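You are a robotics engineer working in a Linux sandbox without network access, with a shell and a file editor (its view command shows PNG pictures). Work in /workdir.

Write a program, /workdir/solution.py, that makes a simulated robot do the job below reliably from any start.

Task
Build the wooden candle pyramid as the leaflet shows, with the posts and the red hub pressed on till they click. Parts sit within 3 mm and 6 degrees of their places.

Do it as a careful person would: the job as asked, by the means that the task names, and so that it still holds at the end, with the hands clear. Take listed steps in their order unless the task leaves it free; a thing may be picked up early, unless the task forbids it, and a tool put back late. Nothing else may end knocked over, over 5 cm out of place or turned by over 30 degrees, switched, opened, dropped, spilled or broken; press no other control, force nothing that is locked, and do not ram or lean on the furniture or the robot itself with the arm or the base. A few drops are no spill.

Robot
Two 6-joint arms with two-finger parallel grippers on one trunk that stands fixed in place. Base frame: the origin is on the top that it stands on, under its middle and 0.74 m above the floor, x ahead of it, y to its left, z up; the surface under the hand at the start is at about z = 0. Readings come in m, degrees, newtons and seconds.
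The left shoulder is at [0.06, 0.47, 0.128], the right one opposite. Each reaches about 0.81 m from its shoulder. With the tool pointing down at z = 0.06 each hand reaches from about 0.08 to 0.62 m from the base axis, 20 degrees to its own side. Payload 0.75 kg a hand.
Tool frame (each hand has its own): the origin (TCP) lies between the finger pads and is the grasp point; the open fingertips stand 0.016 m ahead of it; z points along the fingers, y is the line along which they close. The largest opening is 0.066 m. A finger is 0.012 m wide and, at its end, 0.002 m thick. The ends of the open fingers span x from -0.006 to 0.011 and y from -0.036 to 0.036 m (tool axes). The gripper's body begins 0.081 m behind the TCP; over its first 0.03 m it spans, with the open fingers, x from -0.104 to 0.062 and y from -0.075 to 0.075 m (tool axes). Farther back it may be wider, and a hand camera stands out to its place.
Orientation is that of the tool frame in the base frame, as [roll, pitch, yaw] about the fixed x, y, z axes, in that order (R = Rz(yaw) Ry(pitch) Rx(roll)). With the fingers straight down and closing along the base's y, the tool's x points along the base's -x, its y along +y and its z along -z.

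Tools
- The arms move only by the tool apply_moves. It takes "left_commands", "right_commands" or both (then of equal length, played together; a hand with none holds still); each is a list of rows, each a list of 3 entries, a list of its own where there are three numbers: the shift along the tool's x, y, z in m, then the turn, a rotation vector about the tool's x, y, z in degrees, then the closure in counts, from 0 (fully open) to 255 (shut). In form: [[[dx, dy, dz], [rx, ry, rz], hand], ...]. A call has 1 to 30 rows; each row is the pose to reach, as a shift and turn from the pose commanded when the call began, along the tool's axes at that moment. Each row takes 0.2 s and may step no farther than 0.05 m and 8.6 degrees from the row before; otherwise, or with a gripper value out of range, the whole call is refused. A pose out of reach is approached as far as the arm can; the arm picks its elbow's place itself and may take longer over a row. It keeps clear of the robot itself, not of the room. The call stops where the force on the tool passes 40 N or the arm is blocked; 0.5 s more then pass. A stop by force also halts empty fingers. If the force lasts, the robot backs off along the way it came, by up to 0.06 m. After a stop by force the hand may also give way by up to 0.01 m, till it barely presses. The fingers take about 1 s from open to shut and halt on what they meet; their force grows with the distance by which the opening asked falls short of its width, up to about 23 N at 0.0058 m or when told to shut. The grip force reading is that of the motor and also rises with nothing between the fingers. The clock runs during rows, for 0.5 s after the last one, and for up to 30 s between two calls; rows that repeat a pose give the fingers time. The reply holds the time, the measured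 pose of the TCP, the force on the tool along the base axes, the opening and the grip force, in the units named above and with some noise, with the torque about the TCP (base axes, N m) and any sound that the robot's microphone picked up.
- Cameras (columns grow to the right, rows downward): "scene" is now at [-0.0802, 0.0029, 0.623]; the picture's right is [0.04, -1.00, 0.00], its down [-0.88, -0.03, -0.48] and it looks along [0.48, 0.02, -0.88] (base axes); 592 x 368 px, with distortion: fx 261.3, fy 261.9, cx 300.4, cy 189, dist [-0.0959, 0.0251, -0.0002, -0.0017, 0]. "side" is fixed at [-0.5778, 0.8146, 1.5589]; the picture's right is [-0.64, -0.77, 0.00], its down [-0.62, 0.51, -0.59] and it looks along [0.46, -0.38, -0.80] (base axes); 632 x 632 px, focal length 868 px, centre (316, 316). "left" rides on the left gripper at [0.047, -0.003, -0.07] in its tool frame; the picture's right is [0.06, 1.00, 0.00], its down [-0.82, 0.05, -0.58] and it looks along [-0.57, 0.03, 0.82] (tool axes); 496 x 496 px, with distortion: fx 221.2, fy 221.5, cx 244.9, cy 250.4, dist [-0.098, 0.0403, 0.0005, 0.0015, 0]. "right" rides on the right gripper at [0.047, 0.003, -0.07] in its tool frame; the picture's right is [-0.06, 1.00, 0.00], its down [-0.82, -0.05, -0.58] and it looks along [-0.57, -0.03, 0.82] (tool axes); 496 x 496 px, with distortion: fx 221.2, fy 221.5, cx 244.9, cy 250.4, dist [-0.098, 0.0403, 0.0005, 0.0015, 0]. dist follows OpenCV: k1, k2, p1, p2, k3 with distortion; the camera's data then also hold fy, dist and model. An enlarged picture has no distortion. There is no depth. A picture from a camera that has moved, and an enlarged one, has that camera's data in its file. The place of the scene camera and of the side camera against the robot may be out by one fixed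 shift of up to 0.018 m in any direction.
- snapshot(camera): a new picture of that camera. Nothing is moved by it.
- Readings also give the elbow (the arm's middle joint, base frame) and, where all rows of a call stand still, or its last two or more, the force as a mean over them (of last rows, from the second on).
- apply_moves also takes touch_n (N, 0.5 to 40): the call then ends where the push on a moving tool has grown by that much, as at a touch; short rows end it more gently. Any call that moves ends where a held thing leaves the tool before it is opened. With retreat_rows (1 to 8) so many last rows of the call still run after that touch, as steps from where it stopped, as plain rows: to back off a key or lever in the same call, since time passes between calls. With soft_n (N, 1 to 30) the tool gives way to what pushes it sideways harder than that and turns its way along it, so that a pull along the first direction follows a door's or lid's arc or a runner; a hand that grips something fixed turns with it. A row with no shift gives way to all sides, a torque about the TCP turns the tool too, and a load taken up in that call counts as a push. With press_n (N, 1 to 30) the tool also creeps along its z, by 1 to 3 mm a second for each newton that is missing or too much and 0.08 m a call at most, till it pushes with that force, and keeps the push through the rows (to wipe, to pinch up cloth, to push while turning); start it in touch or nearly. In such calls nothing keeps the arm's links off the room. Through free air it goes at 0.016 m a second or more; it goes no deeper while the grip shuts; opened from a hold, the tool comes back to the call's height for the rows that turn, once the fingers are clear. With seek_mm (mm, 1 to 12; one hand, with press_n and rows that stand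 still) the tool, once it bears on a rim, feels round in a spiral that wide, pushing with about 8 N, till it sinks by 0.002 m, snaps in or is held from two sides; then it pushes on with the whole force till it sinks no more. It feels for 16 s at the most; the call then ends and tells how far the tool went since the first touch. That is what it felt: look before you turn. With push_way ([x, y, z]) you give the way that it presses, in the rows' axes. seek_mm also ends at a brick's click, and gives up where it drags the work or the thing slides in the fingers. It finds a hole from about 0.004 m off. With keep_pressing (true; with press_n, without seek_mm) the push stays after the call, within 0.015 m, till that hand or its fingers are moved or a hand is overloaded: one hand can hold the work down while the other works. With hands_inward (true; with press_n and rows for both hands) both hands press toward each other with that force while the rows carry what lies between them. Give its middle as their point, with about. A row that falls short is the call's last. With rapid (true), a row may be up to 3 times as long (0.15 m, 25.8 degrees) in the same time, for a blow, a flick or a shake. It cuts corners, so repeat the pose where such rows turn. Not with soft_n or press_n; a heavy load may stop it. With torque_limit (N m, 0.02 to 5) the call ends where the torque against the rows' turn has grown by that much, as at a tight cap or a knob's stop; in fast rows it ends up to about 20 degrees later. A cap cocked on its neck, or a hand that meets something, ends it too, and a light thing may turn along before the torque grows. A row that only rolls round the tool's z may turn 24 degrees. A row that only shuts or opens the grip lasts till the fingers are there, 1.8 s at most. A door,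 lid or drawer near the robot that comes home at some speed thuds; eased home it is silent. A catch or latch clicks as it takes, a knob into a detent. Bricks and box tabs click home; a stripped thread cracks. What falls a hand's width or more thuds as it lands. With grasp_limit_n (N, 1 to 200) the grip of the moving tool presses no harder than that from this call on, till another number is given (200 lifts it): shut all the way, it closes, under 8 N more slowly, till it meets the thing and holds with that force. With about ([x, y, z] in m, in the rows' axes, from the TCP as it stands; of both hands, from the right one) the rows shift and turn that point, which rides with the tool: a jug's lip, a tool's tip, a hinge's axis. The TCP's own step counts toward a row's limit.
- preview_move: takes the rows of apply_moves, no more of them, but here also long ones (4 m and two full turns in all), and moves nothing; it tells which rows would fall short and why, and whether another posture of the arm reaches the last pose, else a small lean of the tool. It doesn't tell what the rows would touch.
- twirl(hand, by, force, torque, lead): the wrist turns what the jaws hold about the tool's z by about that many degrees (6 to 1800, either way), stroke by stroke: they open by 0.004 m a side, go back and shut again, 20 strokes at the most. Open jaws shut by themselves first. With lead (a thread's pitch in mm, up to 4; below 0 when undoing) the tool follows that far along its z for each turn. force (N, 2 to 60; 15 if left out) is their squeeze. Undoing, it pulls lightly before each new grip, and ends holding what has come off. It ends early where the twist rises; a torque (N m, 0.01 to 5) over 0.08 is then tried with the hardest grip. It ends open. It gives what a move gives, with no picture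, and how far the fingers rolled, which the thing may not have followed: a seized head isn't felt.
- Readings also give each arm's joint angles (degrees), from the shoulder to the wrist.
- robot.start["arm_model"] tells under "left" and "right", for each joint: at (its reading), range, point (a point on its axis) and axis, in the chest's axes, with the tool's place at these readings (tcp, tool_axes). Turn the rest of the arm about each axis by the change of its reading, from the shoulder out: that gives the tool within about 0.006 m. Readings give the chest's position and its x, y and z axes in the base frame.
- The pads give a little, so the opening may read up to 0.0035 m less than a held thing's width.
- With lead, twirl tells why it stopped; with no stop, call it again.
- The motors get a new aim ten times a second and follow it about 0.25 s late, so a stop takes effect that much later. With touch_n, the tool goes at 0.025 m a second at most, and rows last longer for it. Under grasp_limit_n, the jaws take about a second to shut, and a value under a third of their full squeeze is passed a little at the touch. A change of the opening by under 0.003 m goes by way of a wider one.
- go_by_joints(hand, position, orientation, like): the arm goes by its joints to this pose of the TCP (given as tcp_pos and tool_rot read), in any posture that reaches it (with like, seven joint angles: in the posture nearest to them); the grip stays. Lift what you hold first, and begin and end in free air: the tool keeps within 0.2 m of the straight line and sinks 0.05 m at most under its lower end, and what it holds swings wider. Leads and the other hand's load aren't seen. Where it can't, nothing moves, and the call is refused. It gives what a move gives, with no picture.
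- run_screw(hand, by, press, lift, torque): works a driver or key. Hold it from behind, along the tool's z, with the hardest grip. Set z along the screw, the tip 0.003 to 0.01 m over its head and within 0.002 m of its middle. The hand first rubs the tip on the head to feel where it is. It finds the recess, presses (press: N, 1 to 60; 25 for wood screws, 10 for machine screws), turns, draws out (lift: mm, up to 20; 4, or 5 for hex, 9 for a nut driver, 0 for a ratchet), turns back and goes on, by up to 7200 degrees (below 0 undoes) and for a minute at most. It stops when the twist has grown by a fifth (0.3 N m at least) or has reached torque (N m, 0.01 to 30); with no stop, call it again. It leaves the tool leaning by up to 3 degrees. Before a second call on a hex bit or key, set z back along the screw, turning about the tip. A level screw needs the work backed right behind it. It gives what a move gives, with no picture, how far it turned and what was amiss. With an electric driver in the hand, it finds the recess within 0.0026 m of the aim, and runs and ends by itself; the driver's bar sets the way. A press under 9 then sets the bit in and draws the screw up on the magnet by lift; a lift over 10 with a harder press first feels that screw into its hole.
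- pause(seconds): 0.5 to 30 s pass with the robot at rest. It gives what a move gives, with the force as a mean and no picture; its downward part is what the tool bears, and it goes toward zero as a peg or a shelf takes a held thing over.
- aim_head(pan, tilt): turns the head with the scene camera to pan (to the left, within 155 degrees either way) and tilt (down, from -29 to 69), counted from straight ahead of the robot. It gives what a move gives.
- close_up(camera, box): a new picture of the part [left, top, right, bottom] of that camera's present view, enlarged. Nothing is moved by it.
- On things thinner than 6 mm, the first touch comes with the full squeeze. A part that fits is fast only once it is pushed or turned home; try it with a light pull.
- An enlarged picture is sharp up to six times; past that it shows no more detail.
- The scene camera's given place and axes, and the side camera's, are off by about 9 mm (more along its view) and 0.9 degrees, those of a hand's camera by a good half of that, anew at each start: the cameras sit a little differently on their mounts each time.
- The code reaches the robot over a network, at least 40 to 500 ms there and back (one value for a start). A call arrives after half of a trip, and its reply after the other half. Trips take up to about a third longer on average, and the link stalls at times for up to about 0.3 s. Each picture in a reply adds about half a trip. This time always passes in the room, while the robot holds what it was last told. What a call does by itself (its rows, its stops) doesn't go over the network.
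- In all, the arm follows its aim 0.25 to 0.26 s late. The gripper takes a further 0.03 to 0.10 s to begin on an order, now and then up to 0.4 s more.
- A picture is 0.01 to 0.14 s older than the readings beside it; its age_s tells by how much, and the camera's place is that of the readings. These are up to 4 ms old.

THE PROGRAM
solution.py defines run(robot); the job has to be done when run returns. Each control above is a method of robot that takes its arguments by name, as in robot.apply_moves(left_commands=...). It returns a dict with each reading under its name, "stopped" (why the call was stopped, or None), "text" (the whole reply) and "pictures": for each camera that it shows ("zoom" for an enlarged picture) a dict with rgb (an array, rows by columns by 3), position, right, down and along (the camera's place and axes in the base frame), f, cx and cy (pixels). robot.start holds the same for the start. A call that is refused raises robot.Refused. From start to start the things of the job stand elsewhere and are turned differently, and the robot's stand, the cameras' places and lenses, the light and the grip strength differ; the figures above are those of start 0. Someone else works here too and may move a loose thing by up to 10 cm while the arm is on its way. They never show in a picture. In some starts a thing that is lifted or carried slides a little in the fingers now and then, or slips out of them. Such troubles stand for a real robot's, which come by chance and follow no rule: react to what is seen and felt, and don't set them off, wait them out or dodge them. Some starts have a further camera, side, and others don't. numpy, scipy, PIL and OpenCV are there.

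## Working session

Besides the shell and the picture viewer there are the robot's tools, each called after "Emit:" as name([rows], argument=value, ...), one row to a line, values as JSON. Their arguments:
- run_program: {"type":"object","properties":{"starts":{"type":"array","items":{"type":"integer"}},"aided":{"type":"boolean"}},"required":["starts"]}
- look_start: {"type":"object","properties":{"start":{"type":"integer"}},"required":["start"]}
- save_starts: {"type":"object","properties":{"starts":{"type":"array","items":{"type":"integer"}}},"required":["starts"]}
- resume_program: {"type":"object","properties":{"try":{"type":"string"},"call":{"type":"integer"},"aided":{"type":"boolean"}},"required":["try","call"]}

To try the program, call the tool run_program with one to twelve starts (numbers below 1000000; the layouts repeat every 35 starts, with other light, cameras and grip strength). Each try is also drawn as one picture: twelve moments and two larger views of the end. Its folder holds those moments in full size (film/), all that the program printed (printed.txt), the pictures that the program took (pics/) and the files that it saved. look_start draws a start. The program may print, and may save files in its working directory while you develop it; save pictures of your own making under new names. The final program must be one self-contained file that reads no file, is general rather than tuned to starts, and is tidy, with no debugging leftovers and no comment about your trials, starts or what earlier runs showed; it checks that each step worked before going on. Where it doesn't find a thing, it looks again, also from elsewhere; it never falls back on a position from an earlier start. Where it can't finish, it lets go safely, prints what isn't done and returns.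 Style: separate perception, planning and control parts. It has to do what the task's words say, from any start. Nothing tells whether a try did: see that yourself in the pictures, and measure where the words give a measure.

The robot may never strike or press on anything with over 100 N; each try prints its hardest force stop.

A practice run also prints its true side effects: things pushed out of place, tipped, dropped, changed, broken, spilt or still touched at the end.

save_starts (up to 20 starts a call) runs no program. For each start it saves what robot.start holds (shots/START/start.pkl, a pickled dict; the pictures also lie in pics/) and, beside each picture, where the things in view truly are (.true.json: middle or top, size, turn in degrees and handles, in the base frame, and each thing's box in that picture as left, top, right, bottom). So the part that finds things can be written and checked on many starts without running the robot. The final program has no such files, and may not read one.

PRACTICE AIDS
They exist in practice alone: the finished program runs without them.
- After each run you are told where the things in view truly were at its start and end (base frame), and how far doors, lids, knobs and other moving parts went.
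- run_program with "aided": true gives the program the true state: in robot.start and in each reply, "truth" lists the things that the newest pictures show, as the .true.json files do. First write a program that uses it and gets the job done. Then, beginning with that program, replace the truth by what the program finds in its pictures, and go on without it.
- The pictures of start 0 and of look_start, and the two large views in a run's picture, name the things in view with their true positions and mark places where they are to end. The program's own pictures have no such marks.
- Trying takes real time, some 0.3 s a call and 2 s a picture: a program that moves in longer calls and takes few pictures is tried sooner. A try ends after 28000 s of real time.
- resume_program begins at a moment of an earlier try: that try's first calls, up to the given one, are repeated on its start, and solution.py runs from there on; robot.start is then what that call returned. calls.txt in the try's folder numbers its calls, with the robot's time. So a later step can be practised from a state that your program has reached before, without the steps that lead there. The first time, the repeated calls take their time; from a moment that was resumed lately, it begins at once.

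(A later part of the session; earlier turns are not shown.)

Emit:
run_program(starts=[3,4,7,8,14,0,1,2,5,9,18,19], aided=true)

```text
start 3: the program ran to its end; ended at 1064 s after 579 calls; force stops 0; side effects: none; picture: runs/029_start3/film.png
truly, at the start (base frame, m): pyramid base middle [0.331, -0.063, 0.016], turned -88.0 degrees; turntable middle [0.431, -0.263, 0.076], turned -6.0 degrees; wooden snowman middle [0.438, -0.43, 0.025], turned -104.0 degrees; wooden snowman middle [0.516, -0.27, 0.025], turned 99.0 degrees; wooden snowman middle [0.278, -0.387, 0.025], turned 106.0 degrees; small red candle middle [0.403, -0.35, 0.028], turned 125.0 degrees; small red candle middle [0.297, -0.289, 0.028], turned 122.0 degrees; red crossbar middle [0.275, 0.159, 0.006], turned -90.0 degrees; wooden vane middle [0.502, 0.411, 0.006], turned 67.0 degrees; wooden vane middle [0.388, 0.448, 0.006], turned 62.0 degrees; wooden vane middle [0.285, 0.347, 0.006], turned 106.0 degrees; wooden vane middle [0.369, 0.193, 0.02], turned -180.0 degrees; wooden vane middle [0.493, 0.164, 0.006], turned -58.0 degrees; wooden vane middle [0.161, 0.151, 0.006], turned 125.0 degrees; turned post middle [0.245, -0.315, 0.061], turned -87.0 degrees; turned post middle [0.505, -0.463, 0.061], turned -88.0 degrees
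truly, at the end (base frame, m): pyramid base middle [0.331, -0.063, 0.016], turned -88.0 degrees; turntable middle [0.331, -0.063, 0.095], turned 108.0 degrees; wooden snowman middle [0.324, -0.096, 0.052], turned 72.0 degrees; wooden snowman middle [0.363, -0.052, 0.052], turned -25.0 degrees; wooden snowman middle [0.306, -0.04, 0.052], turned -51.0 degrees; small red candle middle [0.413, -0.061, 0.046], turned 149.0 degrees; small red candle middle [0.249, -0.065, 0.046], turned 145.0 degrees; red crossbar middle [0.331, -0.063, 0.127], turned -88.0 degrees; wooden vane middle [0.327, 0.004, 0.174], turned 93.0 degrees; wooden vane middle [0.271, -0.033, 0.175], turned 154.0 degrees; wooden vane middle [0.275, -0.099, 0.175], turned -147.0 degrees; wooden vane middle [0.335, -0.129, 0.174], turned -87.0 degrees; wooden vane middle [0.39, -0.092, 0.175], turned -26.0 degrees; wooden vane middle [0.386, -0.026, 0.174], turned 33.0 degrees; turned post middle [0.329, 0.011, 0.077], turned -70.0 degrees; turned post middle [0.333, -0.137, 0.077], turned -40.0 degrees
The pyramid is built.

start 4: the program ran to its end; ended at 1086 s after 574 calls; force stops 0; side effects: none; picture: runs/029_start4/film.png
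truly, at the start (base frame, m): pyramid base middle [0.286, -0.052, 0.016], turned 179.0 degrees; turntable middle [0.12, -0.264, 0.076], turned -161.0 degrees; wooden snowman middle [0.496, -0.194, 0.025], turned 146.0 degrees; wooden snowman middle [0.299, -0.411, 0.025], turned -79.0 degrees; wooden snowman middle [0.427, -0.197, 0.025], turned -53.0 degrees; small red candle middle [0.223, -0.261, 0.028], turned -21.0 degrees; small red candle middle [0.284, -0.34, 0.028], turned -66.0 degrees; red crossbar middle [0.16, 0.285, 0.006], turned 110.0 degrees; wooden vane middle [0.209, 0.482, 0.006], turned -109.0 degrees; wooden vane middle [0.319, 0.343, 0.02], turned -180.0 degrees; wooden vane middle [0.319, 0.293, 0.02], turned -180.0 degrees; wooden vane middle [0.277, 0.175, 0.006], turned -145.0 degrees; wooden vane middle [0.464, 0.13, 0.006], turned -130.0 degrees; wooden vane middle [0.095, 0.076, 0.006], turned 110.0 degrees; turned post middle [0.377, -0.284, 0.061], turned -129.0 degrees; turned post middle [0.377, -0.378, 0.061], turned -97.0 degrees
truly, at the end (base frame, m): pyramid base middle [0.284, -0.057, 0.016], turned 178.0 degrees; turntable middle [0.284, -0.057, 0.095], turned -27.0 degrees; wooden snowman middle [0.268, -0.087, 0.052], turned 100.0 degrees; wooden snowman middle [0.318, -0.055, 0.052], turned 40.0 degrees; wooden snowman middle [0.265, -0.028, 0.052], turned -113.0 degrees; small red candle middle [0.281, -0.139, 0.046], turned -47.0 degrees; small red candle middle [0.287, 0.025, 0.046], turned -44.0 degrees; red crossbar middle [0.283, -0.057, 0.127], turned 178.0 degrees; wooden vane middle [0.347, -0.037, 0.174], turned 17.0 degrees; wooden vane middle [0.269, -0.121, 0.175], turned -102.0 degrees; wooden vane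 middle [0.333, -0.101, 0.174], turned -42.0 degrees; wooden vane middle [0.22, -0.077, 0.175], turned -163.0 degrees; wooden vane middle [0.234, -0.012, 0.175], turned 137.0 degrees; wooden vane middle [0.298, 0.008, 0.174], turned 77.0 degrees; turned post middle [0.358, -0.06, 0.077], turned -131.0 degrees; turned post middle [0.21, -0.054, 0.077], turned -39.0 degrees
Setback: the candle has turned in the fingers
The pyramid is built.

start 7: the program ran to its end; ended at 1004 s after 582 calls; force stops 0; side effects: none; picture: runs/029_start7/film.png
truly, at the start (base frame, m): pyramid base middle [0.322, 0.034, 0.016], turned -90.0 degrees; turntable middle [0.452, -0.157, 0.076], turned 90.0 degrees; wooden snowman middle [0.468, -0.076, 0.025], turned 88.0 degrees; wooden snowman middle [0.138, -0.066, 0.025], turned -160.0 degrees; wooden snowman middle [0.332, -0.153, 0.025], turned 91.0 degrees; small red candle middle [0.236, -0.108, 0.028], turned 24.0 degrees; small red candle middle [0.086, -0.231, 0.028], turned 51.0 degrees; red crossbar middle [0.456, 0.528, 0.006], turned 166.0 degrees; wooden vane middle [0.106, 0.172, 0.006], turned -125.0 degrees; wooden vane middle [0.478, 0.289, 0.006], turned 36.0 degrees; wooden vane middle [0.162, 0.354, 0.006], turned 4.0 degrees; wooden vane middle [0.366, 0.285, 0.02], turned 179.0 degrees; wooden vane middle [0.283, 0.209, 0.006], turned 14.0 degrees; wooden vane middle [0.544, 0.05, 0.006], turned -102.0 degrees; turned post middle [0.351, -0.211, 0.061], turned -66.0 degrees; turned post middle [0.384, -0.354, 0.061], turned -56.0 degrees
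truly, at the end (base frame, m): pyramid base middle [0.322, 0.035, 0.016], turned -90.0 degrees; turntable middle [0.321, 0.035, 0.095], turned -20.0 degrees; wooden snowman middle [0.3, 0.062, 0.052], turned -9.0 degrees; wooden snowman middle [0.309, 0.003, 0.052], turned -32.0 degrees; wooden snowman middle [0.355, 0.041, 0.052], turned -54.0 degrees; small red candle middle [0.24, 0.035, 0.046], turned 34.0 degrees; small red candle middle [0.404, 0.035, 0.046], turned 36.0 degrees; red crossbar middle [0.321, 0.035, 0.127], turned 90.0 degrees; wooden vane middle [0.372, 0.078, 0.174], turned 40.0 degrees; wooden vane middle [0.271, -0.008, 0.175], turned -140.0 degrees; wooden vane middle [0.31, 0.101, 0.174], turned 100.0 degrees; wooden vane middle [0.333, -0.03, 0.174], turned -80.0 degrees; wooden vane middle [0.384, 0.013, 0.174], turned -20.0 degrees; wooden vane middle [0.259, 0.058, 0.175], turned 160.0 degrees; turned post middle [0.322, -0.039, 0.077], turned -54.0 degrees; turned post middle [0.321, 0.109, 0.077], turned -163.0 degrees
The pyramid is built.

start 8: the program ran to its end; ended at 1216 s after 712 calls; force stops 0; side effects: none; picture: runs/029_start8/film.png
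truly, at the start (base frame, m): pyramid base middle [0.34, 0.023, 0.016], turned -90.0 degrees; turntable middle [0.288, -0.478, 0.076], turned 134.0 degrees; wooden snowman middle [0.513, 0.108, 0.025], turned 139.0 degrees; wooden snowman middle [0.232, -0.275, 0.025], turned 164.0 degrees; wooden snowman middle [0.265, -0.149, 0.025], turned -12.0 degrees; small red candle middle [0.415, -0.176, 0.028], turned 99.0 degrees; small red candle middle [0.484, 0.019, 0.028], turned 2.0 degrees; red crossbar middle [0.07, 0.129, 0.006], turned 87.0 degrees; wooden vane middle [0.369, 0.443, 0.02], turned -180.0 degrees; wooden vane middle [0.369, 0.393, 0.02], turned -180.0 degrees; wooden vane middle [0.207, 0.535, 0.006], turned 98.0 degrees; wooden vane middle [0.474, 0.324, 0.006], turned 49.0 degrees; wooden vane middle [0.486, 0.198, 0.006], turned -88.0 degrees; wooden vane middle [0.258, 0.235, 0.006], turned -72.0 degrees; turned post middle [0.367, -0.195, 0.061], turned -116.0 degrees; turned post middle [0.478, -0.355, 0.061], turned -89.0 degrees
truly, at the end (base frame, m): pyramid base middle [0.34, 0.024, 0.016], turned -90.0 degrees; turntable middle [0.34, 0.024, 0.095], turned 76.0 degrees; wooden snowman middle [0.374, 0.016, 0.052], turned -86.0 degrees; wooden snowman middle [0.331, 0.057, 0.052], turned -93.0 degrees; wooden snowman middle [0.317, -0.001, 0.052], turned 128.0 degrees; small red candle middle [0.422, 0.024, 0.046], turned 161.0 degrees; small red candle middle [0.258, 0.024, 0.046], turned -14.0 degrees; red crossbar middle [0.341, 0.024, 0.127], turned 90.0 degrees; wooden vane middle [0.325, -0.041, 0.174], turned -103.0 degrees; wooden vane middle [0.389, -0.021, 0.174], turned -43.0 degrees; wooden vane middle [0.356, 0.089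, 0.175], turned 77.0 degrees; wooden vane middle [0.277, 0.004, 0.174], turned -163.0 degrees; wooden vane middle [0.292, 0.069, 0.174], turned 137.0 degrees; wooden vane middle [0.404, 0.043, 0.175], turned 17.0 degrees; turned post middle [0.34, 0.098, 0.077], turned -45.0 degrees; turned post middle [0.34, -0.05, 0.077], turned -42.0 degrees
Setback: the vane is not in the hand as it should be
Setback: the vane did not stay where it was put
The pyramid is built.

start 14: the program ran to its end; ended at 1083 s after 604 calls; force stops 0; side effects: none; picture: runs/029_start14/film.png
truly, at the start (base frame, m): pyramid base middle [0.391, 0.032, 0.016], turned -90.0 degrees; turntable middle [0.566, -0.189, 0.076], turned -72.0 degrees; wooden snowman middle [0.391, -0.318, 0.025], turned 103.0 degrees; wooden snowman middle [0.162, -0.331, 0.025], turned -10.0 degrees; wooden snowman middle [0.445, -0.408, 0.025], turned -2.0 degrees; small red candle middle [0.205, -0.057, 0.028], turned -98.0 degrees; small red candle middle [0.244, -0.028, 0.028], turned 51.0 degrees; red crossbar middle [0.219, 0.206, 0.006], turned -1.0 degrees; wooden vane middle [0.317, 0.367, 0.006], turned 173.0 degrees; wooden vane middle [0.335, 0.506, 0.006], turned -142.0 degrees; wooden vane middle [0.465, 0.349, 0.006], turned 99.0 degrees; wooden vane middle [0.133, 0.344, 0.006], turned 16.0 degrees; wooden vane middle [0.134, 0.109, 0.006], turned -13.0 degrees; wooden vane middle [0.473, 0.212, 0.006], turned -98.0 degrees; turned post middle [0.329, -0.226, 0.061], turned -82.0 degrees; turned post middle [0.318, -0.316, 0.061], turned -101.0 degrees
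truly, at the end (base frame, m): pyramid base middle [0.381, 0.021, 0.016], turned -90.0 degrees; turntable middle [0.381, 0.022, 0.095], turned -118.0 degrees; wooden snowman middle [0.382, -0.013, 0.052], turned 45.0 degrees; wooden snowman middle [0.41, 0.039, 0.052], turned 109.0 degrees; wooden snowman middle [0.351, 0.038, 0.052], turned 91.0 degrees; small red candle middle [0.464, 0.022, 0.046], turned -127.0 degrees; small red candle middle [0.3, 0.021, 0.046], turned 69.0 degrees; red crossbar middle [0.381, 0.021, 0.127], turned -90.0 degrees; wooden vane middle [0.446, 0.006, 0.174], turned -13.0 degrees; wooden vane middle [0.427, 0.07, 0.174], turned 47.0 degrees; wooden vane middle [0.336, -0.027, 0.175], turned -133.0 degrees; wooden vane middle [0.363, 0.085, 0.174], turned 106.0 degrees; wooden vane middle [0.4, -0.042, 0.174], turned -73.0 degrees; wooden vane middle [0.316, 0.037, 0.175], turned 167.0 degrees; turned post middle [0.382, -0.053, 0.077], turned -81.0 degrees; turned post middle [0.381, 0.095, 0.077], turned -71.0 degrees
Setback: the turntable is not where it was
Setback: the turntable is not where it was
The pyramid is built.

start 0: the program ran to its end; ended at 1231 s after 600 calls; force stops 0; side effects: none; picture: runs/029_start0/film.png
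truly, at the start (base frame, m): pyramid base middle [0.394, -0.011, 0.016], turned -68.0 degrees; turntable middle [0.498, -0.279, 0.076], turned -177.0 degrees; wooden snowman middle [0.282, -0.396, 0.025], turned 106.0 degrees; wooden snowman middle [0.134, 0.05, 0.025], turned 170.0 degrees; wooden snowman middle [0.241, -0.255, 0.025], turned -145.0 degrees; small red candle middle [0.472, -0.178, 0.028], turned -52.0 degrees; small red candle middle [0.179, 0.044, 0.028], turned -81.0 degrees; red crossbar middle [0.255, 0.41, 0.006], turned -165.0 degrees; wooden vane middle [0.266, 0.544, 0.006], turned -34.0 degrees; wooden vane middle [0.145, 0.254, 0.006], turned 170.0 degrees; wooden vane middle [0.369, 0.343, 0.02], turned -180.0 degrees; wooden vane middle [0.266, 0.196, 0.006], turned 114.0 degrees; wooden vane middle [0.503, 0.31, 0.006], turned -126.0 degrees; wooden vane middle [0.494, 0.209, 0.006], turned 152.0 degrees; turned post middle [0.231, -0.109, 0.061], turned -92.0 degrees; turned post middle [0.508, -0.381, 0.061], turned -85.0 degrees
truly, at the end (base frame, m): pyramid base middle [0.394, -0.011, 0.016], turned -68.0 degrees; turntable middle [0.394, -0.012, 0.095], turned 103.0 degrees; wooden snowman middle [0.385, -0.044, 0.052], turned -17.0 degrees; wooden snowman middle [0.371, 0.013, 0.052], turned -56.0 degrees; wooden snowman middle [0.427, -0.003, 0.052], turned 151.0 degrees; small red candle middle [0.471, 0.02, 0.046], turned -17.0 degrees; small red candle middle [0.318, -0.042, 0.046], turned -89.0 degrees; red crossbar middle [0.394, -0.012, 0.127], turned 112.0 degrees; wooden vane middle [0.439, -0.06, 0.174], turned -47.0 degrees; wooden vane middle [0.459, 0.003, 0.174], turned 13.0 degrees; wooden vane middle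 [0.33, -0.026, 0.175], turned -167.0 degrees; wooden vane middle [0.414, 0.052, 0.174], turned 73.0 degrees; wooden vane middle [0.349, 0.037, 0.174], turned 133.0 degrees; wooden vane middle [0.374, -0.075, 0.175], turned -107.0 degrees; turned post middle [0.367, 0.057, 0.077], turned -70.0 degrees; turned post middle [0.422, -0.08, 0.077], turned -48.0 degrees
Setback: the snowman did not go home
Setback: the vane or its seat has shifted
The pyramid is built.

start 1: the program ran to its end; ended at 1470 s after 709 calls; force stops 0; side effects: none; picture: runs/029_start1/film.png
truly, at the start (base frame, m): pyramid base middle [0.302, -0.104, 0.016], turned -15.0 degrees; turntable middle [0.446, -0.336, 0.076], turned -176.0 degrees; wooden snowman middle [0.13, -0.363, 0.025], turned 54.0 degrees; wooden snowman middle [0.293, -0.427, 0.025], turned 72.0 degrees; wooden snowman middle [0.315, -0.283, 0.025], turned 166.0 degrees; small red candle middle [0.129, -0.296, 0.028], turned 171.0 degrees; small red candle middle [0.551, -0.244, 0.028], turned 142.0 degrees; red crossbar middle [0.19, 0.067, 0.006], turned -171.0 degrees; wooden vane middle [0.347, 0.234, 0.006], turned -62.0 degrees; wooden vane middle [0.191, 0.347, 0.006], turned -67.0 degrees; wooden vane middle [0.311, 0.395, 0.006], turned 4.0 degrees; wooden vane middle [0.134, 0.194, 0.006], turned -45.0 degrees; wooden vane middle [0.487, 0.298, 0.006], turned 60.0 degrees; wooden vane middle [0.473, -0.056, 0.006], turned 67.0 degrees; turned post middle [0.34, -0.356, 0.061], turned -116.0 degrees; turned post middle [0.272, -0.378, 0.061], turned -87.0 degrees
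truly, at the end (base frame, m): pyramid base middle [0.291, -0.108, 0.016], turned -19.0 degrees; turntable middle [0.291, -0.108, 0.095], turned -147.0 degrees; wooden snowman middle [0.325, -0.106, 0.052], turned -19.0 degrees; wooden snowman middle [0.275, -0.138, 0.052], turned -10.0 degrees; wooden snowman middle [0.272, -0.079, 0.052], turned 137.0 degrees; small red candle middle [0.318, -0.03, 0.046], turned -96.0 degrees; small red candle middle [0.265, -0.186, 0.046], turned 145.0 degrees; red crossbar middle [0.291, -0.108, 0.127], turned 161.0 degrees; wooden vane middle [0.306, -0.043, 0.175], turned 78.0 degrees; wooden vane middle [0.354, -0.088, 0.175], turned 18.0 degrees; wooden vane middle [0.228, -0.128, 0.175], turned -162.0 degrees; wooden vane middle [0.242, -0.063, 0.175], turned 138.0 degrees; wooden vane middle [0.277, -0.173, 0.174], turned -102.0 degrees; wooden vane middle [0.34, -0.153, 0.174], turned -42.0 degrees; turned post middle [0.221, -0.084, 0.077], turned -121.0 degrees; turned post middle [0.361, -0.132, 0.077], turned -106.0 degrees
The pyramid is built.

start 2: the program ran to its end; ended at 1181 s after 636 calls; force stops 0; side effects: none; picture: runs/029_start2/film.png
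truly, at the start (base frame, m): pyramid base middle [0.341, -0.004, 0.016], turned -91.0 degrees; turntable middle [0.487, -0.293, 0.076], turned -91.0 degrees; wooden snowman middle [0.165, -0.036, 0.025], turned 133.0 degrees; wooden snowman middle [0.406, -0.15, 0.025], turned -46.0 degrees; wooden snowman middle [0.233, -0.337, 0.025], turned 131.0 degrees; small red candle middle [0.271, -0.145, 0.028], turned -17.0 degrees; small red candle middle [0.288, -0.253, 0.028], turned -54.0 degrees; red crossbar middle [0.147, 0.309, 0.006], turned 122.0 degrees; wooden vane middle [0.311, 0.346, 0.006], turned -91.0 degrees; wooden vane middle [0.493, 0.364, 0.006], turned -94.0 degrees; wooden vane middle [0.532, 0.04, 0.006], turned -103.0 degrees; wooden vane middle [0.502, 0.234, 0.006], turned -21.0 degrees; wooden vane middle [0.293, 0.179, 0.006], turned -171.0 degrees; wooden vane middle [0.137, 0.104, 0.006], turned -137.0 degrees; turned post middle [0.32, -0.205, 0.061], turned -114.0 degrees; turned post middle [0.333, -0.363, 0.061], turned -67.0 degrees
truly, at the end (base frame, m): pyramid base middle [0.338, -0.008, 0.016], turned -89.0 degrees; turntable middle [0.338, -0.007, 0.095], turned 62.0 degrees; wooden snowman middle [0.309, -0.025, 0.052], turned -43.0 degrees; wooden snowman middle [0.337, 0.026, 0.052], turned 93.0 degrees; wooden snowman middle [0.368, -0.024, 0.052], turned 11.0 degrees; small red candle middle [0.256, -0.009, 0.046], turned -3.0 degrees; small red candle middle [0.421, -0.007, 0.046], turned -87.0 degrees; red crossbar middle [0.338, -0.008, 0.127], turned 91.0 degrees; wooden vane middle [0.342, -0.074, 0.175], turned -87.0 degrees; wooden vane middle [0.279, 0.023, 0.175], turned 153.0 degrees; wooden vane middle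 [0.335, 0.059, 0.174], turned 93.0 degrees; wooden vane middle [0.397, -0.038, 0.174], turned -27.0 degrees; wooden vane middle [0.282, -0.044, 0.175], turned -147.0 degrees; wooden vane middle [0.394, 0.028, 0.174], turned 33.0 degrees; turned post middle [0.339, -0.082, 0.077], turned -97.0 degrees; turned post middle [0.338, 0.066, 0.077], turned -141.0 degrees
The pyramid is built.

start 5: the program ran to its end; ended at 1048 s after 575 calls; force stops 0; side effects: none; picture: runs/029_start5/film.png
truly, at the start (base frame, m): pyramid base middle [0.34, 0.023, 0.016], turned -90.0 degrees; turntable middle [0.392, -0.172, 0.076], turned 84.0 degrees; wooden snowman middle [0.172, -0.112, 0.025], turned 2.0 degrees; wooden snowman middle [0.253, -0.277, 0.025], turned 160.0 degrees; wooden snowman middle [0.211, -0.425, 0.025], turned -96.0 degrees; small red candle middle [0.183, -0.042, 0.028], turned -98.0 degrees; small red candle middle [0.225, -0.143, 0.028], turned -108.0 degrees; red crossbar middle [0.276, 0.27, 0.006], turned -94.0 degrees; wooden vane middle [0.205, 0.455, 0.006], turned -142.0 degrees; wooden vane middle [0.148, 0.305, 0.006], turned -159.0 degrees; wooden vane middle [0.503, 0.492, 0.006], turned 71.0 degrees; wooden vane middle [0.11, 0.117, 0.006], turned 159.0 degrees; wooden vane middle [0.483, 0.283, 0.006], turned 47.0 degrees; wooden vane middle [0.364, 0.215, 0.02], turned -174.0 degrees; turned post middle [0.315, -0.257, 0.061], turned -66.0 degrees; turned post middle [0.415, -0.409, 0.061], turned -64.0 degrees
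truly, at the end (base frame, m): pyramid base middle [0.34, 0.023, 0.016], turned -90.0 degrees; turntable middle [0.34, 0.023, 0.095], turned 61.0 degrees; wooden snowman middle [0.339, 0.057, 0.052], turned -78.0 degrees; wooden snowman middle [0.31, 0.005, 0.052], turned -157.0 degrees; wooden snowman middle [0.37, 0.006, 0.052], turned 130.0 degrees; small red candle middle [0.258, 0.023, 0.046], turned -82.0 degrees; small red candle middle [0.422, 0.023, 0.046], turned -141.0 degrees; red crossbar middle [0.34, 0.023, 0.127], turned -90.0 degrees; wooden vane middle [0.404, 0.008, 0.174], turned -13.0 degrees; wooden vane middle [0.385, 0.071, 0.174], turned 47.0 degrees; wooden vane middle [0.294, -0.025, 0.175], turned -133.0 degrees; wooden vane middle [0.321, 0.086, 0.174], turned 107.0 degrees; wooden vane middle [0.275, 0.038, 0.175], turned 167.0 degrees; wooden vane middle [0.359, -0.041, 0.174], turned -73.0 degrees; turned post middle [0.34, 0.097, 0.077], turned 173.0 degrees; turned post middle [0.34, -0.051, 0.077], turned -19.0 degrees
The pyramid is built.

start 9: the program ran to its end; ended at 1279 s after 731 calls; force stops 0; side effects: none; picture: runs/029_start9/film.png
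truly, at the start (base frame, m): pyramid base middle [0.34, 0.023, 0.016], turned -90.0 degrees; turntable middle [0.527, -0.154, 0.076], turned 71.0 degrees; wooden snowman middle [0.236, -0.26, 0.025], turned -178.0 degrees; wooden snowman middle [0.181, 0.111, 0.025], turned 80.0 degrees; wooden snowman middle [0.522, -0.356, 0.025], turned 89.0 degrees; small red candle middle [0.351, -0.116, 0.028], turned 4.0 degrees; small red candle middle [0.398, -0.31, 0.028], turned 157.0 degrees; red crossbar middle [0.149, 0.209, 0.006], turned 25.0 degrees; wooden vane middle [0.512, 0.08, 0.006], turned -80.0 degrees; wooden vane middle [0.495, 0.313, 0.006], turned 173.0 degrees; wooden vane middle [0.498, 0.492, 0.006], turned 26.0 degrees; wooden vane middle [0.351, 0.29, 0.02], turned -178.0 degrees; wooden vane middle [0.141, 0.336, 0.006], turned 44.0 degrees; wooden vane middle [0.47, 0.231, 0.006], turned 47.0 degrees; turned post middle [0.351, -0.256, 0.061], turned -127.0 degrees; turned post middle [0.523, -0.317, 0.061], turned -91.0 degrees
truly, at the end (base frame, m): pyramid base middle [0.332, 0.01, 0.016], turned -90.0 degrees; turntable middle [0.332, 0.01, 0.095], turned -26.0 degrees; wooden snowman middle [0.313, 0.039, 0.052], turned 167.0 degrees; wooden snowman middle [0.316, -0.02, 0.052], turned 23.0 degrees; wooden snowman middle [0.366, 0.012, 0.052], turned -109.0 degrees; small red candle middle [0.25, 0.011, 0.046], turned 13.0 degrees; small red candle middle [0.414, 0.01, 0.046], turned -89.0 degrees; red crossbar middle [0.332, 0.01, 0.127], turned 90.0 degrees; wooden vane middle [0.272, 0.038, 0.175], turned 155.0 degrees; wooden vane middle [0.386, 0.049, 0.174], turned 35.0 degrees; wooden vane middle [0.338, -0.056, 0.174],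 turned -85.0 degrees; wooden vane middle [0.392, -0.017, 0.174], turned -25.0 degrees; wooden vane middle [0.326, 0.077, 0.174], turned 95.0 degrees; wooden vane middle [0.278, -0.028, 0.175], turned -145.0 degrees; turned post middle [0.333, 0.084, 0.077], turned 96.0 degrees; turned post middle [0.332, -0.064, 0.077], turned -46.0 degrees
Setback: the snowman has turned in the fingers
Setback: the snowman did not go home
Setback: the hub is not where it was
The pyramid is built.

start 18: the program ran to its end; ended at 1225 s after 664 calls; force stops 0; side effects: none; picture: runs/029_start18/film.png
truly, at the start (base frame, m): pyramid base middle [0.294, -0.03, 0.016], turned 12.0 degrees; turntable middle [0.349, -0.287, 0.076], turned 175.0 degrees; wooden snowman middle [0.635, -0.193, 0.025], turned 29.0 degrees; wooden snowman middle [0.057, -0.136, 0.025], turned -55.0 degrees; wooden snowman middle [0.153, -0.251, 0.025], turned -82.0 degrees; small red candle middle [0.268, -0.256, 0.028], turned -27.0 degrees; small red candle middle [0.457, -0.461, 0.028], turned 8.0 degrees; red crossbar middle [0.237, 0.414, 0.006], turned 106.0 degrees; wooden vane middle [0.476, 0.238, 0.006], turned 75.0 degrees; wooden vane middle [0.511, 0.392, 0.006], turned -96.0 degrees; wooden vane middle [0.34, 0.518, 0.006], turned -84.0 degrees; wooden vane middle [0.367, 0.3, 0.02], turned 178.0 degrees; wooden vane middle [0.495, 0.004, 0.006], turned -98.0 degrees; wooden vane middle [0.167, 0.204, 0.006], turned 41.0 degrees; turned post middle [0.388, -0.183, 0.061], turned -100.0 degrees; turned post middle [0.519, -0.405, 0.061], turned -116.0 degrees
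truly, at the end (base frame, m): pyramid base middle [0.295, -0.029, 0.016], turned 12.0 degrees; turntable middle [0.295, -0.029, 0.095], turned 53.0 degrees; wooden snowman middle [0.322, -0.049, 0.052], turned -180.0 degrees; wooden snowman middle [0.264, -0.042, 0.052], turned -53.0 degrees; small red candle middle [0.278, 0.051, 0.046], turned -64.0 degrees; small red candle middle [0.312, -0.109, 0.046], turned 59.0 degrees; red crossbar middle [0.295, -0.029, 0.127], turned 12.0 degrees; wooden vane middle [0.347, 0.012, 0.175], turned 38.0 degrees; wooden vane middle [0.286, 0.037, 0.175], turned 98.0 degrees; wooden vane middle [0.243, -0.07, 0.174], turned -142.0 degrees; wooden vane middle [0.304, -0.094, 0.174], turned -82.0 degrees; wooden vane middle [0.233, -0.004, 0.174], turned 158.0 degrees; wooden vane middle [0.356, -0.053, 0.175], turned -22.0 degrees; turned post middle [0.367, -0.014, 0.077], turned -103.0 degrees; turned post middle [0.223, -0.044, 0.077], turned -61.0 degrees; red hub middle [0.295, -0.029, 0.181], turned 38.0 degrees
Setback: the snowman did not go home
Setback: the crossbar is not where it was
The pyramid is built.

start 19: the program ran to its end; ended at 1033 s after 619 calls; force stops 0; side effects: none; picture: runs/029_start19/film.png
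truly, at the start (base frame, m): pyramid base middle [0.37, -0.01, 0.016], turned -157.0 degrees; turntable middle [0.489, -0.47, 0.076], turned 75.0 degrees; wooden snowman middle [0.538, -0.213, 0.025], turned 105.0 degrees; wooden snowman middle [0.253, -0.33, 0.025], turned -122.0 degrees; wooden snowman middle [0.463, -0.216, 0.025], turned -34.0 degrees; small red candle middle [0.521, -0.332, 0.028], turned 173.0 degrees; small red candle middle [0.446, -0.349, 0.028], turned -113.0 degrees; red crossbar middle [0.155, 0.24, 0.006], turned 110.0 degrees; wooden vane middle [0.349, 0.544, 0.006], turned -135.0 degrees; wooden vane middle [0.481, 0.204, 0.006], turned 80.0 degrees; wooden vane middle [0.369, 0.343, 0.02], turned 180.0 degrees; wooden vane middle [0.369, 0.293, 0.02], turned 180.0 degrees; wooden vane middle [0.288, 0.178, 0.006], turned -167.0 degrees; wooden vane middle [0.573, 0.408, 0.006], turned 113.0 degrees; turned post middle [0.32, -0.241, 0.061], turned -58.0 degrees; turned post middle [0.423, -0.309, 0.061], turned -106.0 degrees
truly, at the end (base frame, m): pyramid base middle [0.367, -0.012, 0.016], turned -157.0 degrees; turntable middle [0.367, -0.012, 0.095], turned -27.0 degrees; wooden snowman middle [0.401, -0.01, 0.052], turned -146.0 degrees; wooden snowman middle [0.351, -0.043, 0.052], turned -117.0 degrees; wooden snowman middle [0.348, 0.016, 0.052], turned -107.0 degrees; small red candle middle [0.399, -0.088, 0.046], turned -152.0 degrees; small red candle middle [0.335, 0.063, 0.046], turned -126.0 degrees; red crossbar middle [0.367, -0.012, 0.127], turned 23.0 degrees; wooden vane middle [0.352, -0.077, 0.174], turned -103.0 degrees; wooden vane middle [0.381, 0.052, 0.175], turned 77.0 degrees; wooden vane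 middle [0.43, 0.007, 0.175], turned 17.0 degrees; wooden vane middle [0.415, -0.057, 0.174], turned -43.0 degrees; wooden vane middle [0.318, 0.033, 0.175], turned 137.0 degrees; wooden vane middle [0.303, -0.032, 0.175], turned -163.0 degrees; turned post middle [0.435, 0.017, 0.077], turned -36.0 degrees; turned post middle [0.299, -0.041, 0.077], turned -84.0 degrees
Setback: the turntable is not where it was
The pyramid is built.
```

```bash
cd /workdir; python dev/stats.py 029; for s in 18 14 19 9 0 8 4; do echo "== $s"; grep -n "SETBACK" runs/029_start$s/log.txt; tail -1 runs/029_start$s/log.txt; done; cat dev/f.sh
```

```text
== turntable: 10/12 at first try
   lined [0.  0.1] [0.5 0.6] after [-0.1  0.2  6.2] [0.8 0.5 1.2] z sorted [5.2 5.8 6.  6.1 6.3 7.  8.1 8.5]
   029_start18 59 (-0.9,0.6)>(1.3,2.1,11.9) (-0.6,0.3)>(1.8,0.3,6.9) 2
   029_start2 60 (-1.1,-0.5)>(1.6,-0.4,10.4) (0.9,-0.1)>(4.5,-0.9,11.3) (0.2,0.2)>(0.4,-1.1,5.9) 3
== snowman: 27/41 at first try
   lined [0.2 0. ] [0.5 0.5] after [0.7 0.1 2.5] [0.7 0.7 1.7] z sorted [4.4 4.6 4.7 4.7 4.9 5.  5.3 5.6]
   029_start0 164 (0.7,0.3)>(1.9,-0.0,6.0) (-0.7,-0.3)>(2.0,0.2,5.9) (-0.2,0.8)>(-0.8,0.9,1.7) 3
   029_start1 82 (0.8,0.3)>(0.3,1.3,5.8) (0.1,0.2)>(3.3,-0.3,6.9) (0.8,0.8)>(0.3,1.3,5.3) (0.1,-0.9)>(1.1,-0.1,5.7) 7
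   029_start1 155 (0.6,-0.6)>(1.8,-0.5,6.7) (-0.3,-0.0)>(2.5,-0.4,6.7) (-0.3,-0.1)>(-0.1,0.2,1.3) 3
   029_start14 103 (-0.1,-0.2)>(0.1,0.8,6.5) (-0.1,-0.6)>(2.6,0.6,7.1) (0.2,-0.8)>(-1.7,0.7,1.4) 3
   029_start14 142 (-0.7,-0.4)>(1.1,0.1,6.4) (0.6,-0.6)>(2.1,-0.2,6.7) (-0.6,-0.0)>(-1.1,0.1,1.4) 3
   029_start18 140 (0.5,0.9)>(2.1,1.0,6.8) (-0.4,-0.6)>(2.9,-0.7,6.3) (-0.1,-0.1)>(-0.9,-0.0,2.2) 3
   029_start19 96 (0.7,-0.4)>(1.1,0.8,5.3) (-0.3,0.2)>(1.4,0.4,5.5) (-0.2,-0.6)>(0.1,0.1,7.7) (-0.9,0.1)>(1.2,0.2,6.4) 7
   029_start2 128 (-0.4,-0.4)>(1.9,-1.8,5.7) (0.3,-0.8)>(3.5,-0.4,6.5) (-0.4,0.7)>(-0.4,-1.6,1.0) 3
   029_start4 86 (-0.8,0.1)>(1.5,0.2,5.8) (0.1,-0.2)>(2.3,-1.6,5.2) 2
   029_start8 137 (0.4,-0.7)>(3.5,-0.3,6.0) (3.5,1.5)>(4.0,0.9,5.8) (-2.9,-1.1)>(-1.9,-1.1,-0.0) 3
   029_start9 82 (0.6,0.3)>(1.7,0.1,7.7) (-0.9,-0.5)>(1.9,-0.7,7.8) (0.9,-0.0)>(2.0,0.2,7.8) (0.5,-0.8)>(3.3,1.0,7.1) 7
   029_start9 150 (-0.5,0.4)>(1.2,0.7,6.3) (-0.6,0.9)>(1.6,0.8,6.4) (0.7,0.4)>(-1.3,0.0,0.8) 3
   029_start9 195 (0.9,-0.0)>(0.7,-0.0,5.4) (0.4,-0.5)>(3.0,-1.2,8.1) (0.8,-0.7)>(0.1,0.4,5.0) 3
   029_start9 248 (0.3,-0.4)>(1.3,-1.1,6.7) (0.8,0.8)>(2.6,0.7,6.7) (-0.1,-0.1)>(-1.3,-0.6,3.5) 3
== post: 21/24 at first try
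   lined [-0.1  0. ] [0.6 0.4] after [ 0.2 -0.   5.7] [0.6 0.5 1.3] z sorted [5.7 6.3 6.6 6.8 7.3 7.3 7.9 8.7]
   029_start18 228 (-0.9,-0.3)>(3.5,-0.1,12.4) (-0.5,0.0)>(1.7,-0.2,5.6) 2
   029_start2 198 (-0.1,-0.1)>(4.1,0.1,11.3) (0.7,-0.1)>(5.6,0.0,11.4) (0.2,-0.7)>(-0.6,-1.6,6.5) 3
   029_start8 195 (-0.4,-0.0)>(3.1,-0.1,11.7) (0.1,0.4)>(3.8,0.8,11.5) (0.8,0.1)>(4.0,0.2,11.5) (0.6,0.1)>(5.2,0.9,11.4) 7
== candle: 17/25 at first try
   lined [-0.1 -0. ] [0.5 0.6] after [ 0.7 -0.   5.2] [0.7 0.7 0.8] z sorted [5.2 5.4 5.6 5.7 5.9 5.9 6.1 6.6]
   029_start0 297 (0.8,-0.3)>(2.4,-0.4,9.8) (-0.5,0.6)>(3.0,-0.0,9.4) (1.0,-0.8)>(-0.0,-0.4,8.1) 3
   029_start1 286 (1.0,-0.7)>(2.4,0.3,9.3) (0.2,0.4)>(4.5,0.2,10.1) (-0.2,-0.8)>(-0.3,0.6,6.4) 3
   029_start14 290 (0.7,0.5)>(3.0,-1.1,10.8) (-0.6,-0.0)>(1.2,-1.0,6.1) 2
   029_start2 258 (0.6,0.8)>(1.4,-0.6,8.9) (-0.2,0.3)>(2.6,-0.5,9.9) (-0.7,0.8)>(1.8,0.9,9.8) (0.9,-0.3)>(3.6,0.8,10.2) 5
   029_start4 218 (0.3,-0.2)>(2.5,-0.6,9.2) (-0.7,-0.1)>(2.1,-0.2,9.4) (0.1,-0.5)>(2.6,-0.3,9.9) (0.7,-0.6)>(4.8,-0.5,10.7) 4
   029_start7 227 (-0.4,0.9)>(1.4,2.1,10.3) (0.5,0.1)>(2.1,0.9,10.4) (0.3,0.4)>(0.1,-0.1,9.8) (1.0,-0.8)>(1.3,-0.8,9.4) 5
   029_start8 329 (-0.2,-0.8)>(2.5,-1.0,10.1) (-0.8,0.1)>(1.8,0.2,9.8) (0.8,0.7)>(1.2,0.4,9.7) (-0.6,0.1)>(1.7,1.1,9.2) 8
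   029_start9 361 (0.7,0.2)>(0.5,1.3,9.3) (-1.0,-0.6)>(1.1,0.6,10.1) (0.1,-0.1)>(0.8,0.4,10.4) (0.3,-0.3)>(-0.3,1.1,9.1) 7
== crossbar: 10/12 at first try
   lined [0.  0.2] [0.4 0.3] after [ 0.3  0.1 44. ] [0.3 0.3 1. ] z sorted [43.5 43.6 43.8 43.9 44.  44.5 45.2 46.2]
   lined [-0. -0.] [0.4 0.3] after [0.1 0.2 9.4] [0.7 0.3 1.4] z sorted [ 8.9  8.9  9.4 10.1 10.2 10.4 10.5 11.4]
   029_start18 362 (-0.8,3.3)>(1.4,2.5,49.5) (-0.4,0.3)>(1.6,0.3,43.5) (-0.3,0.7)>(-0.1,0.0,10.5) 3
   029_start19 325 (3.2,-0.6)>(4.1,-1.9,47.7) (-0.7,0.3)>(2.5,0.8,43.3) (0.8,0.4)>(-0.4,-0.3,10.4) 3
== hub: 12/12 at first try
   lined [-0.2 -0. ] [0.5 0.4] after [ 0.3 -0.1  6.4] [0.7 0.5 1.2] z sorted [6.5 6.6 6.9 6.9 7.1 7.4 7.5 8.2]
== vane: 62/72 at first try
   lined [-0.1  0. ] [0.4 0.4] after [-0.   0.1  6. ] [0.6 0.5 1.2] z sorted [7.2 7.2 7.6 7.6 7.6 8.1 8.6 8.7]
   029_start1 519 (0.4,0.1)>(2.5,0.1,12.4) (0.5,0.2)>(3.4,0.4,12.1) (0.1,-0.6)>(-0.1,-0.2,5.5) 3
   029_start1 583 (0.1,-0.2)>(2.9,0.0,12.5) (-0.1,0.2)>(3.0,-0.3,12.6) (0.3,0.2)>(-0.9,0.5,7.8) 3
   029_start1 676 (-0.1,0.3)>(2.9,0.3,12.4) (-0.6,0.3)>(3.2,0.6,12.6) (-0.7,0.2)>(-1.1,0.0,6.5) 3
   029_start18 588 (0.7,0.0)>(0.8,-0.5,12.0) (-0.0,0.1)>(1.0,0.1,6.0) 2
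   029_start19 498 (0.5,0.3)>(0.7,0.1,12.7) (-0.0,-0.3)>(1.1,-0.5,7.0) 2
   029_start3 510 (0.0,-0.5)>(-0.3,-1.0,12.6) (-0.5,-0.2)>(-0.9,-0.6,6.0) 2
   029_start5 353 (-0.0,-0.5)>(0.6,0.3,12.4) (0.3,0.2)>(1.5,0.4,11.9) (0.1,-0.3)>(-0.1,-0.1,12.2) (-0.0,0.0)>(0.6,1.0,6.0) 4
   029_start5 448 (-0.2,-0.1)>(1.6,-0.2,12.2) (0.1,0.4)>(1.5,0.8,6.2) 2
   029_start5 500 (0.1,0.1)>(3.0,-0.8,11.8) (0.1,0.0)>(1.7,1.0,6.3) 2
   029_start9 610 (-1.1,0.4)>(2.0,1.0,12.8) (-0.1,-0.0)>(2.0,0.2,5.5) 2
== 18
139:[136|266] !!!!! SETBACK the snowman did not go home
329:[332|639] !!!!! SETBACK the crossbar is not where it was
[664|1224] END free [] real 2207 cpu 264 {'measure': 111, 'measure_turning': 65, 'search': 37, 'route': 6, 'next_move': 23, 'seat_for': 2, 'spot_for': 5}
== 14
106:[92|174] !!!!! SETBACK the turntable is not where it was
114:[97|188] !!!!! SETBACK the turntable is not where it was
[604|1083] END free [] real 2031 cpu 279 {'measure': 125, 'measure_turning': 76, 'search': 43, 'route': 9, 'next_move': 19, 'seat_for': 1, 'spot_for': 2}
== 19
70:[56|103] !!!!! SETBACK the turntable is not where it was
[619|1033] END free [] real 2007 cpu 260 {'measure': 107, 'measure_turning': 77, 'search': 43, 'route': 12, 'next_move': 17, 'seat_for': 1, 'spot_for': 0}
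== 9
161:[147|271] !!!!! SETBACK the snowman has turned in the fingers
239:[221|410] !!!!! SETBACK the snowman did not go home
481:[467|804] !!!!! SETBACK the hub is not where it was
[731|1279] END free [] real 2436 cpu 309 {'measure': 133, 'measure_turning': 103, 'search': 42, 'route': 5, 'next_move': 18, 'seat_for': 1, 'spot_for': 2}
== 0
130:[119|256] !!!!! SETBACK the snowman did not go home
487:[472|953] !!!!! SETBACK the vane or its seat has shifted
[600|1231] END free [] real 2099 cpu 246 {'measure': 103, 'measure_turning': 67, 'search': 31, 'route': 9, 'next_move': 22, 'seat_for': 1, 'spot_for': 2}
== 8
577:[622|1028] !!!!! SETBACK the vane is not in the hand as it should be
584:[632|1058] !!!!! SETBACK the vane did not stay where it was put
[712|1216] END free [] real 2279 cpu 294 {'measure': 129, 'measure_turning': 64, 'search': 54, 'route': 15, 'next_move': 16, 'seat_for': 1, 'spot_for': 2}
== 4
258:[254|502] !!!!! SETBACK the candle has turned in the fingers
[574|1086] END free [] real 1964 cpu 240 {'measure': 108, 'measure_turning': 58, 'search': 34, 'route': 10, 'next_move': 18, 'seat_for': 1, 'spot_for': 0}
f () 
{ 
    grep -v "presence" runs/${RUN:-028}_start$1/log.txt | grep -n "" | awk -F: -v a="$2" -v b="$3" '{split($2,x,"|"); c=substr(x[1],2)+0; if (c>=a && c<=b) print}' | cut -d: -f2- | cut -c1-${4:-190}
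}
```

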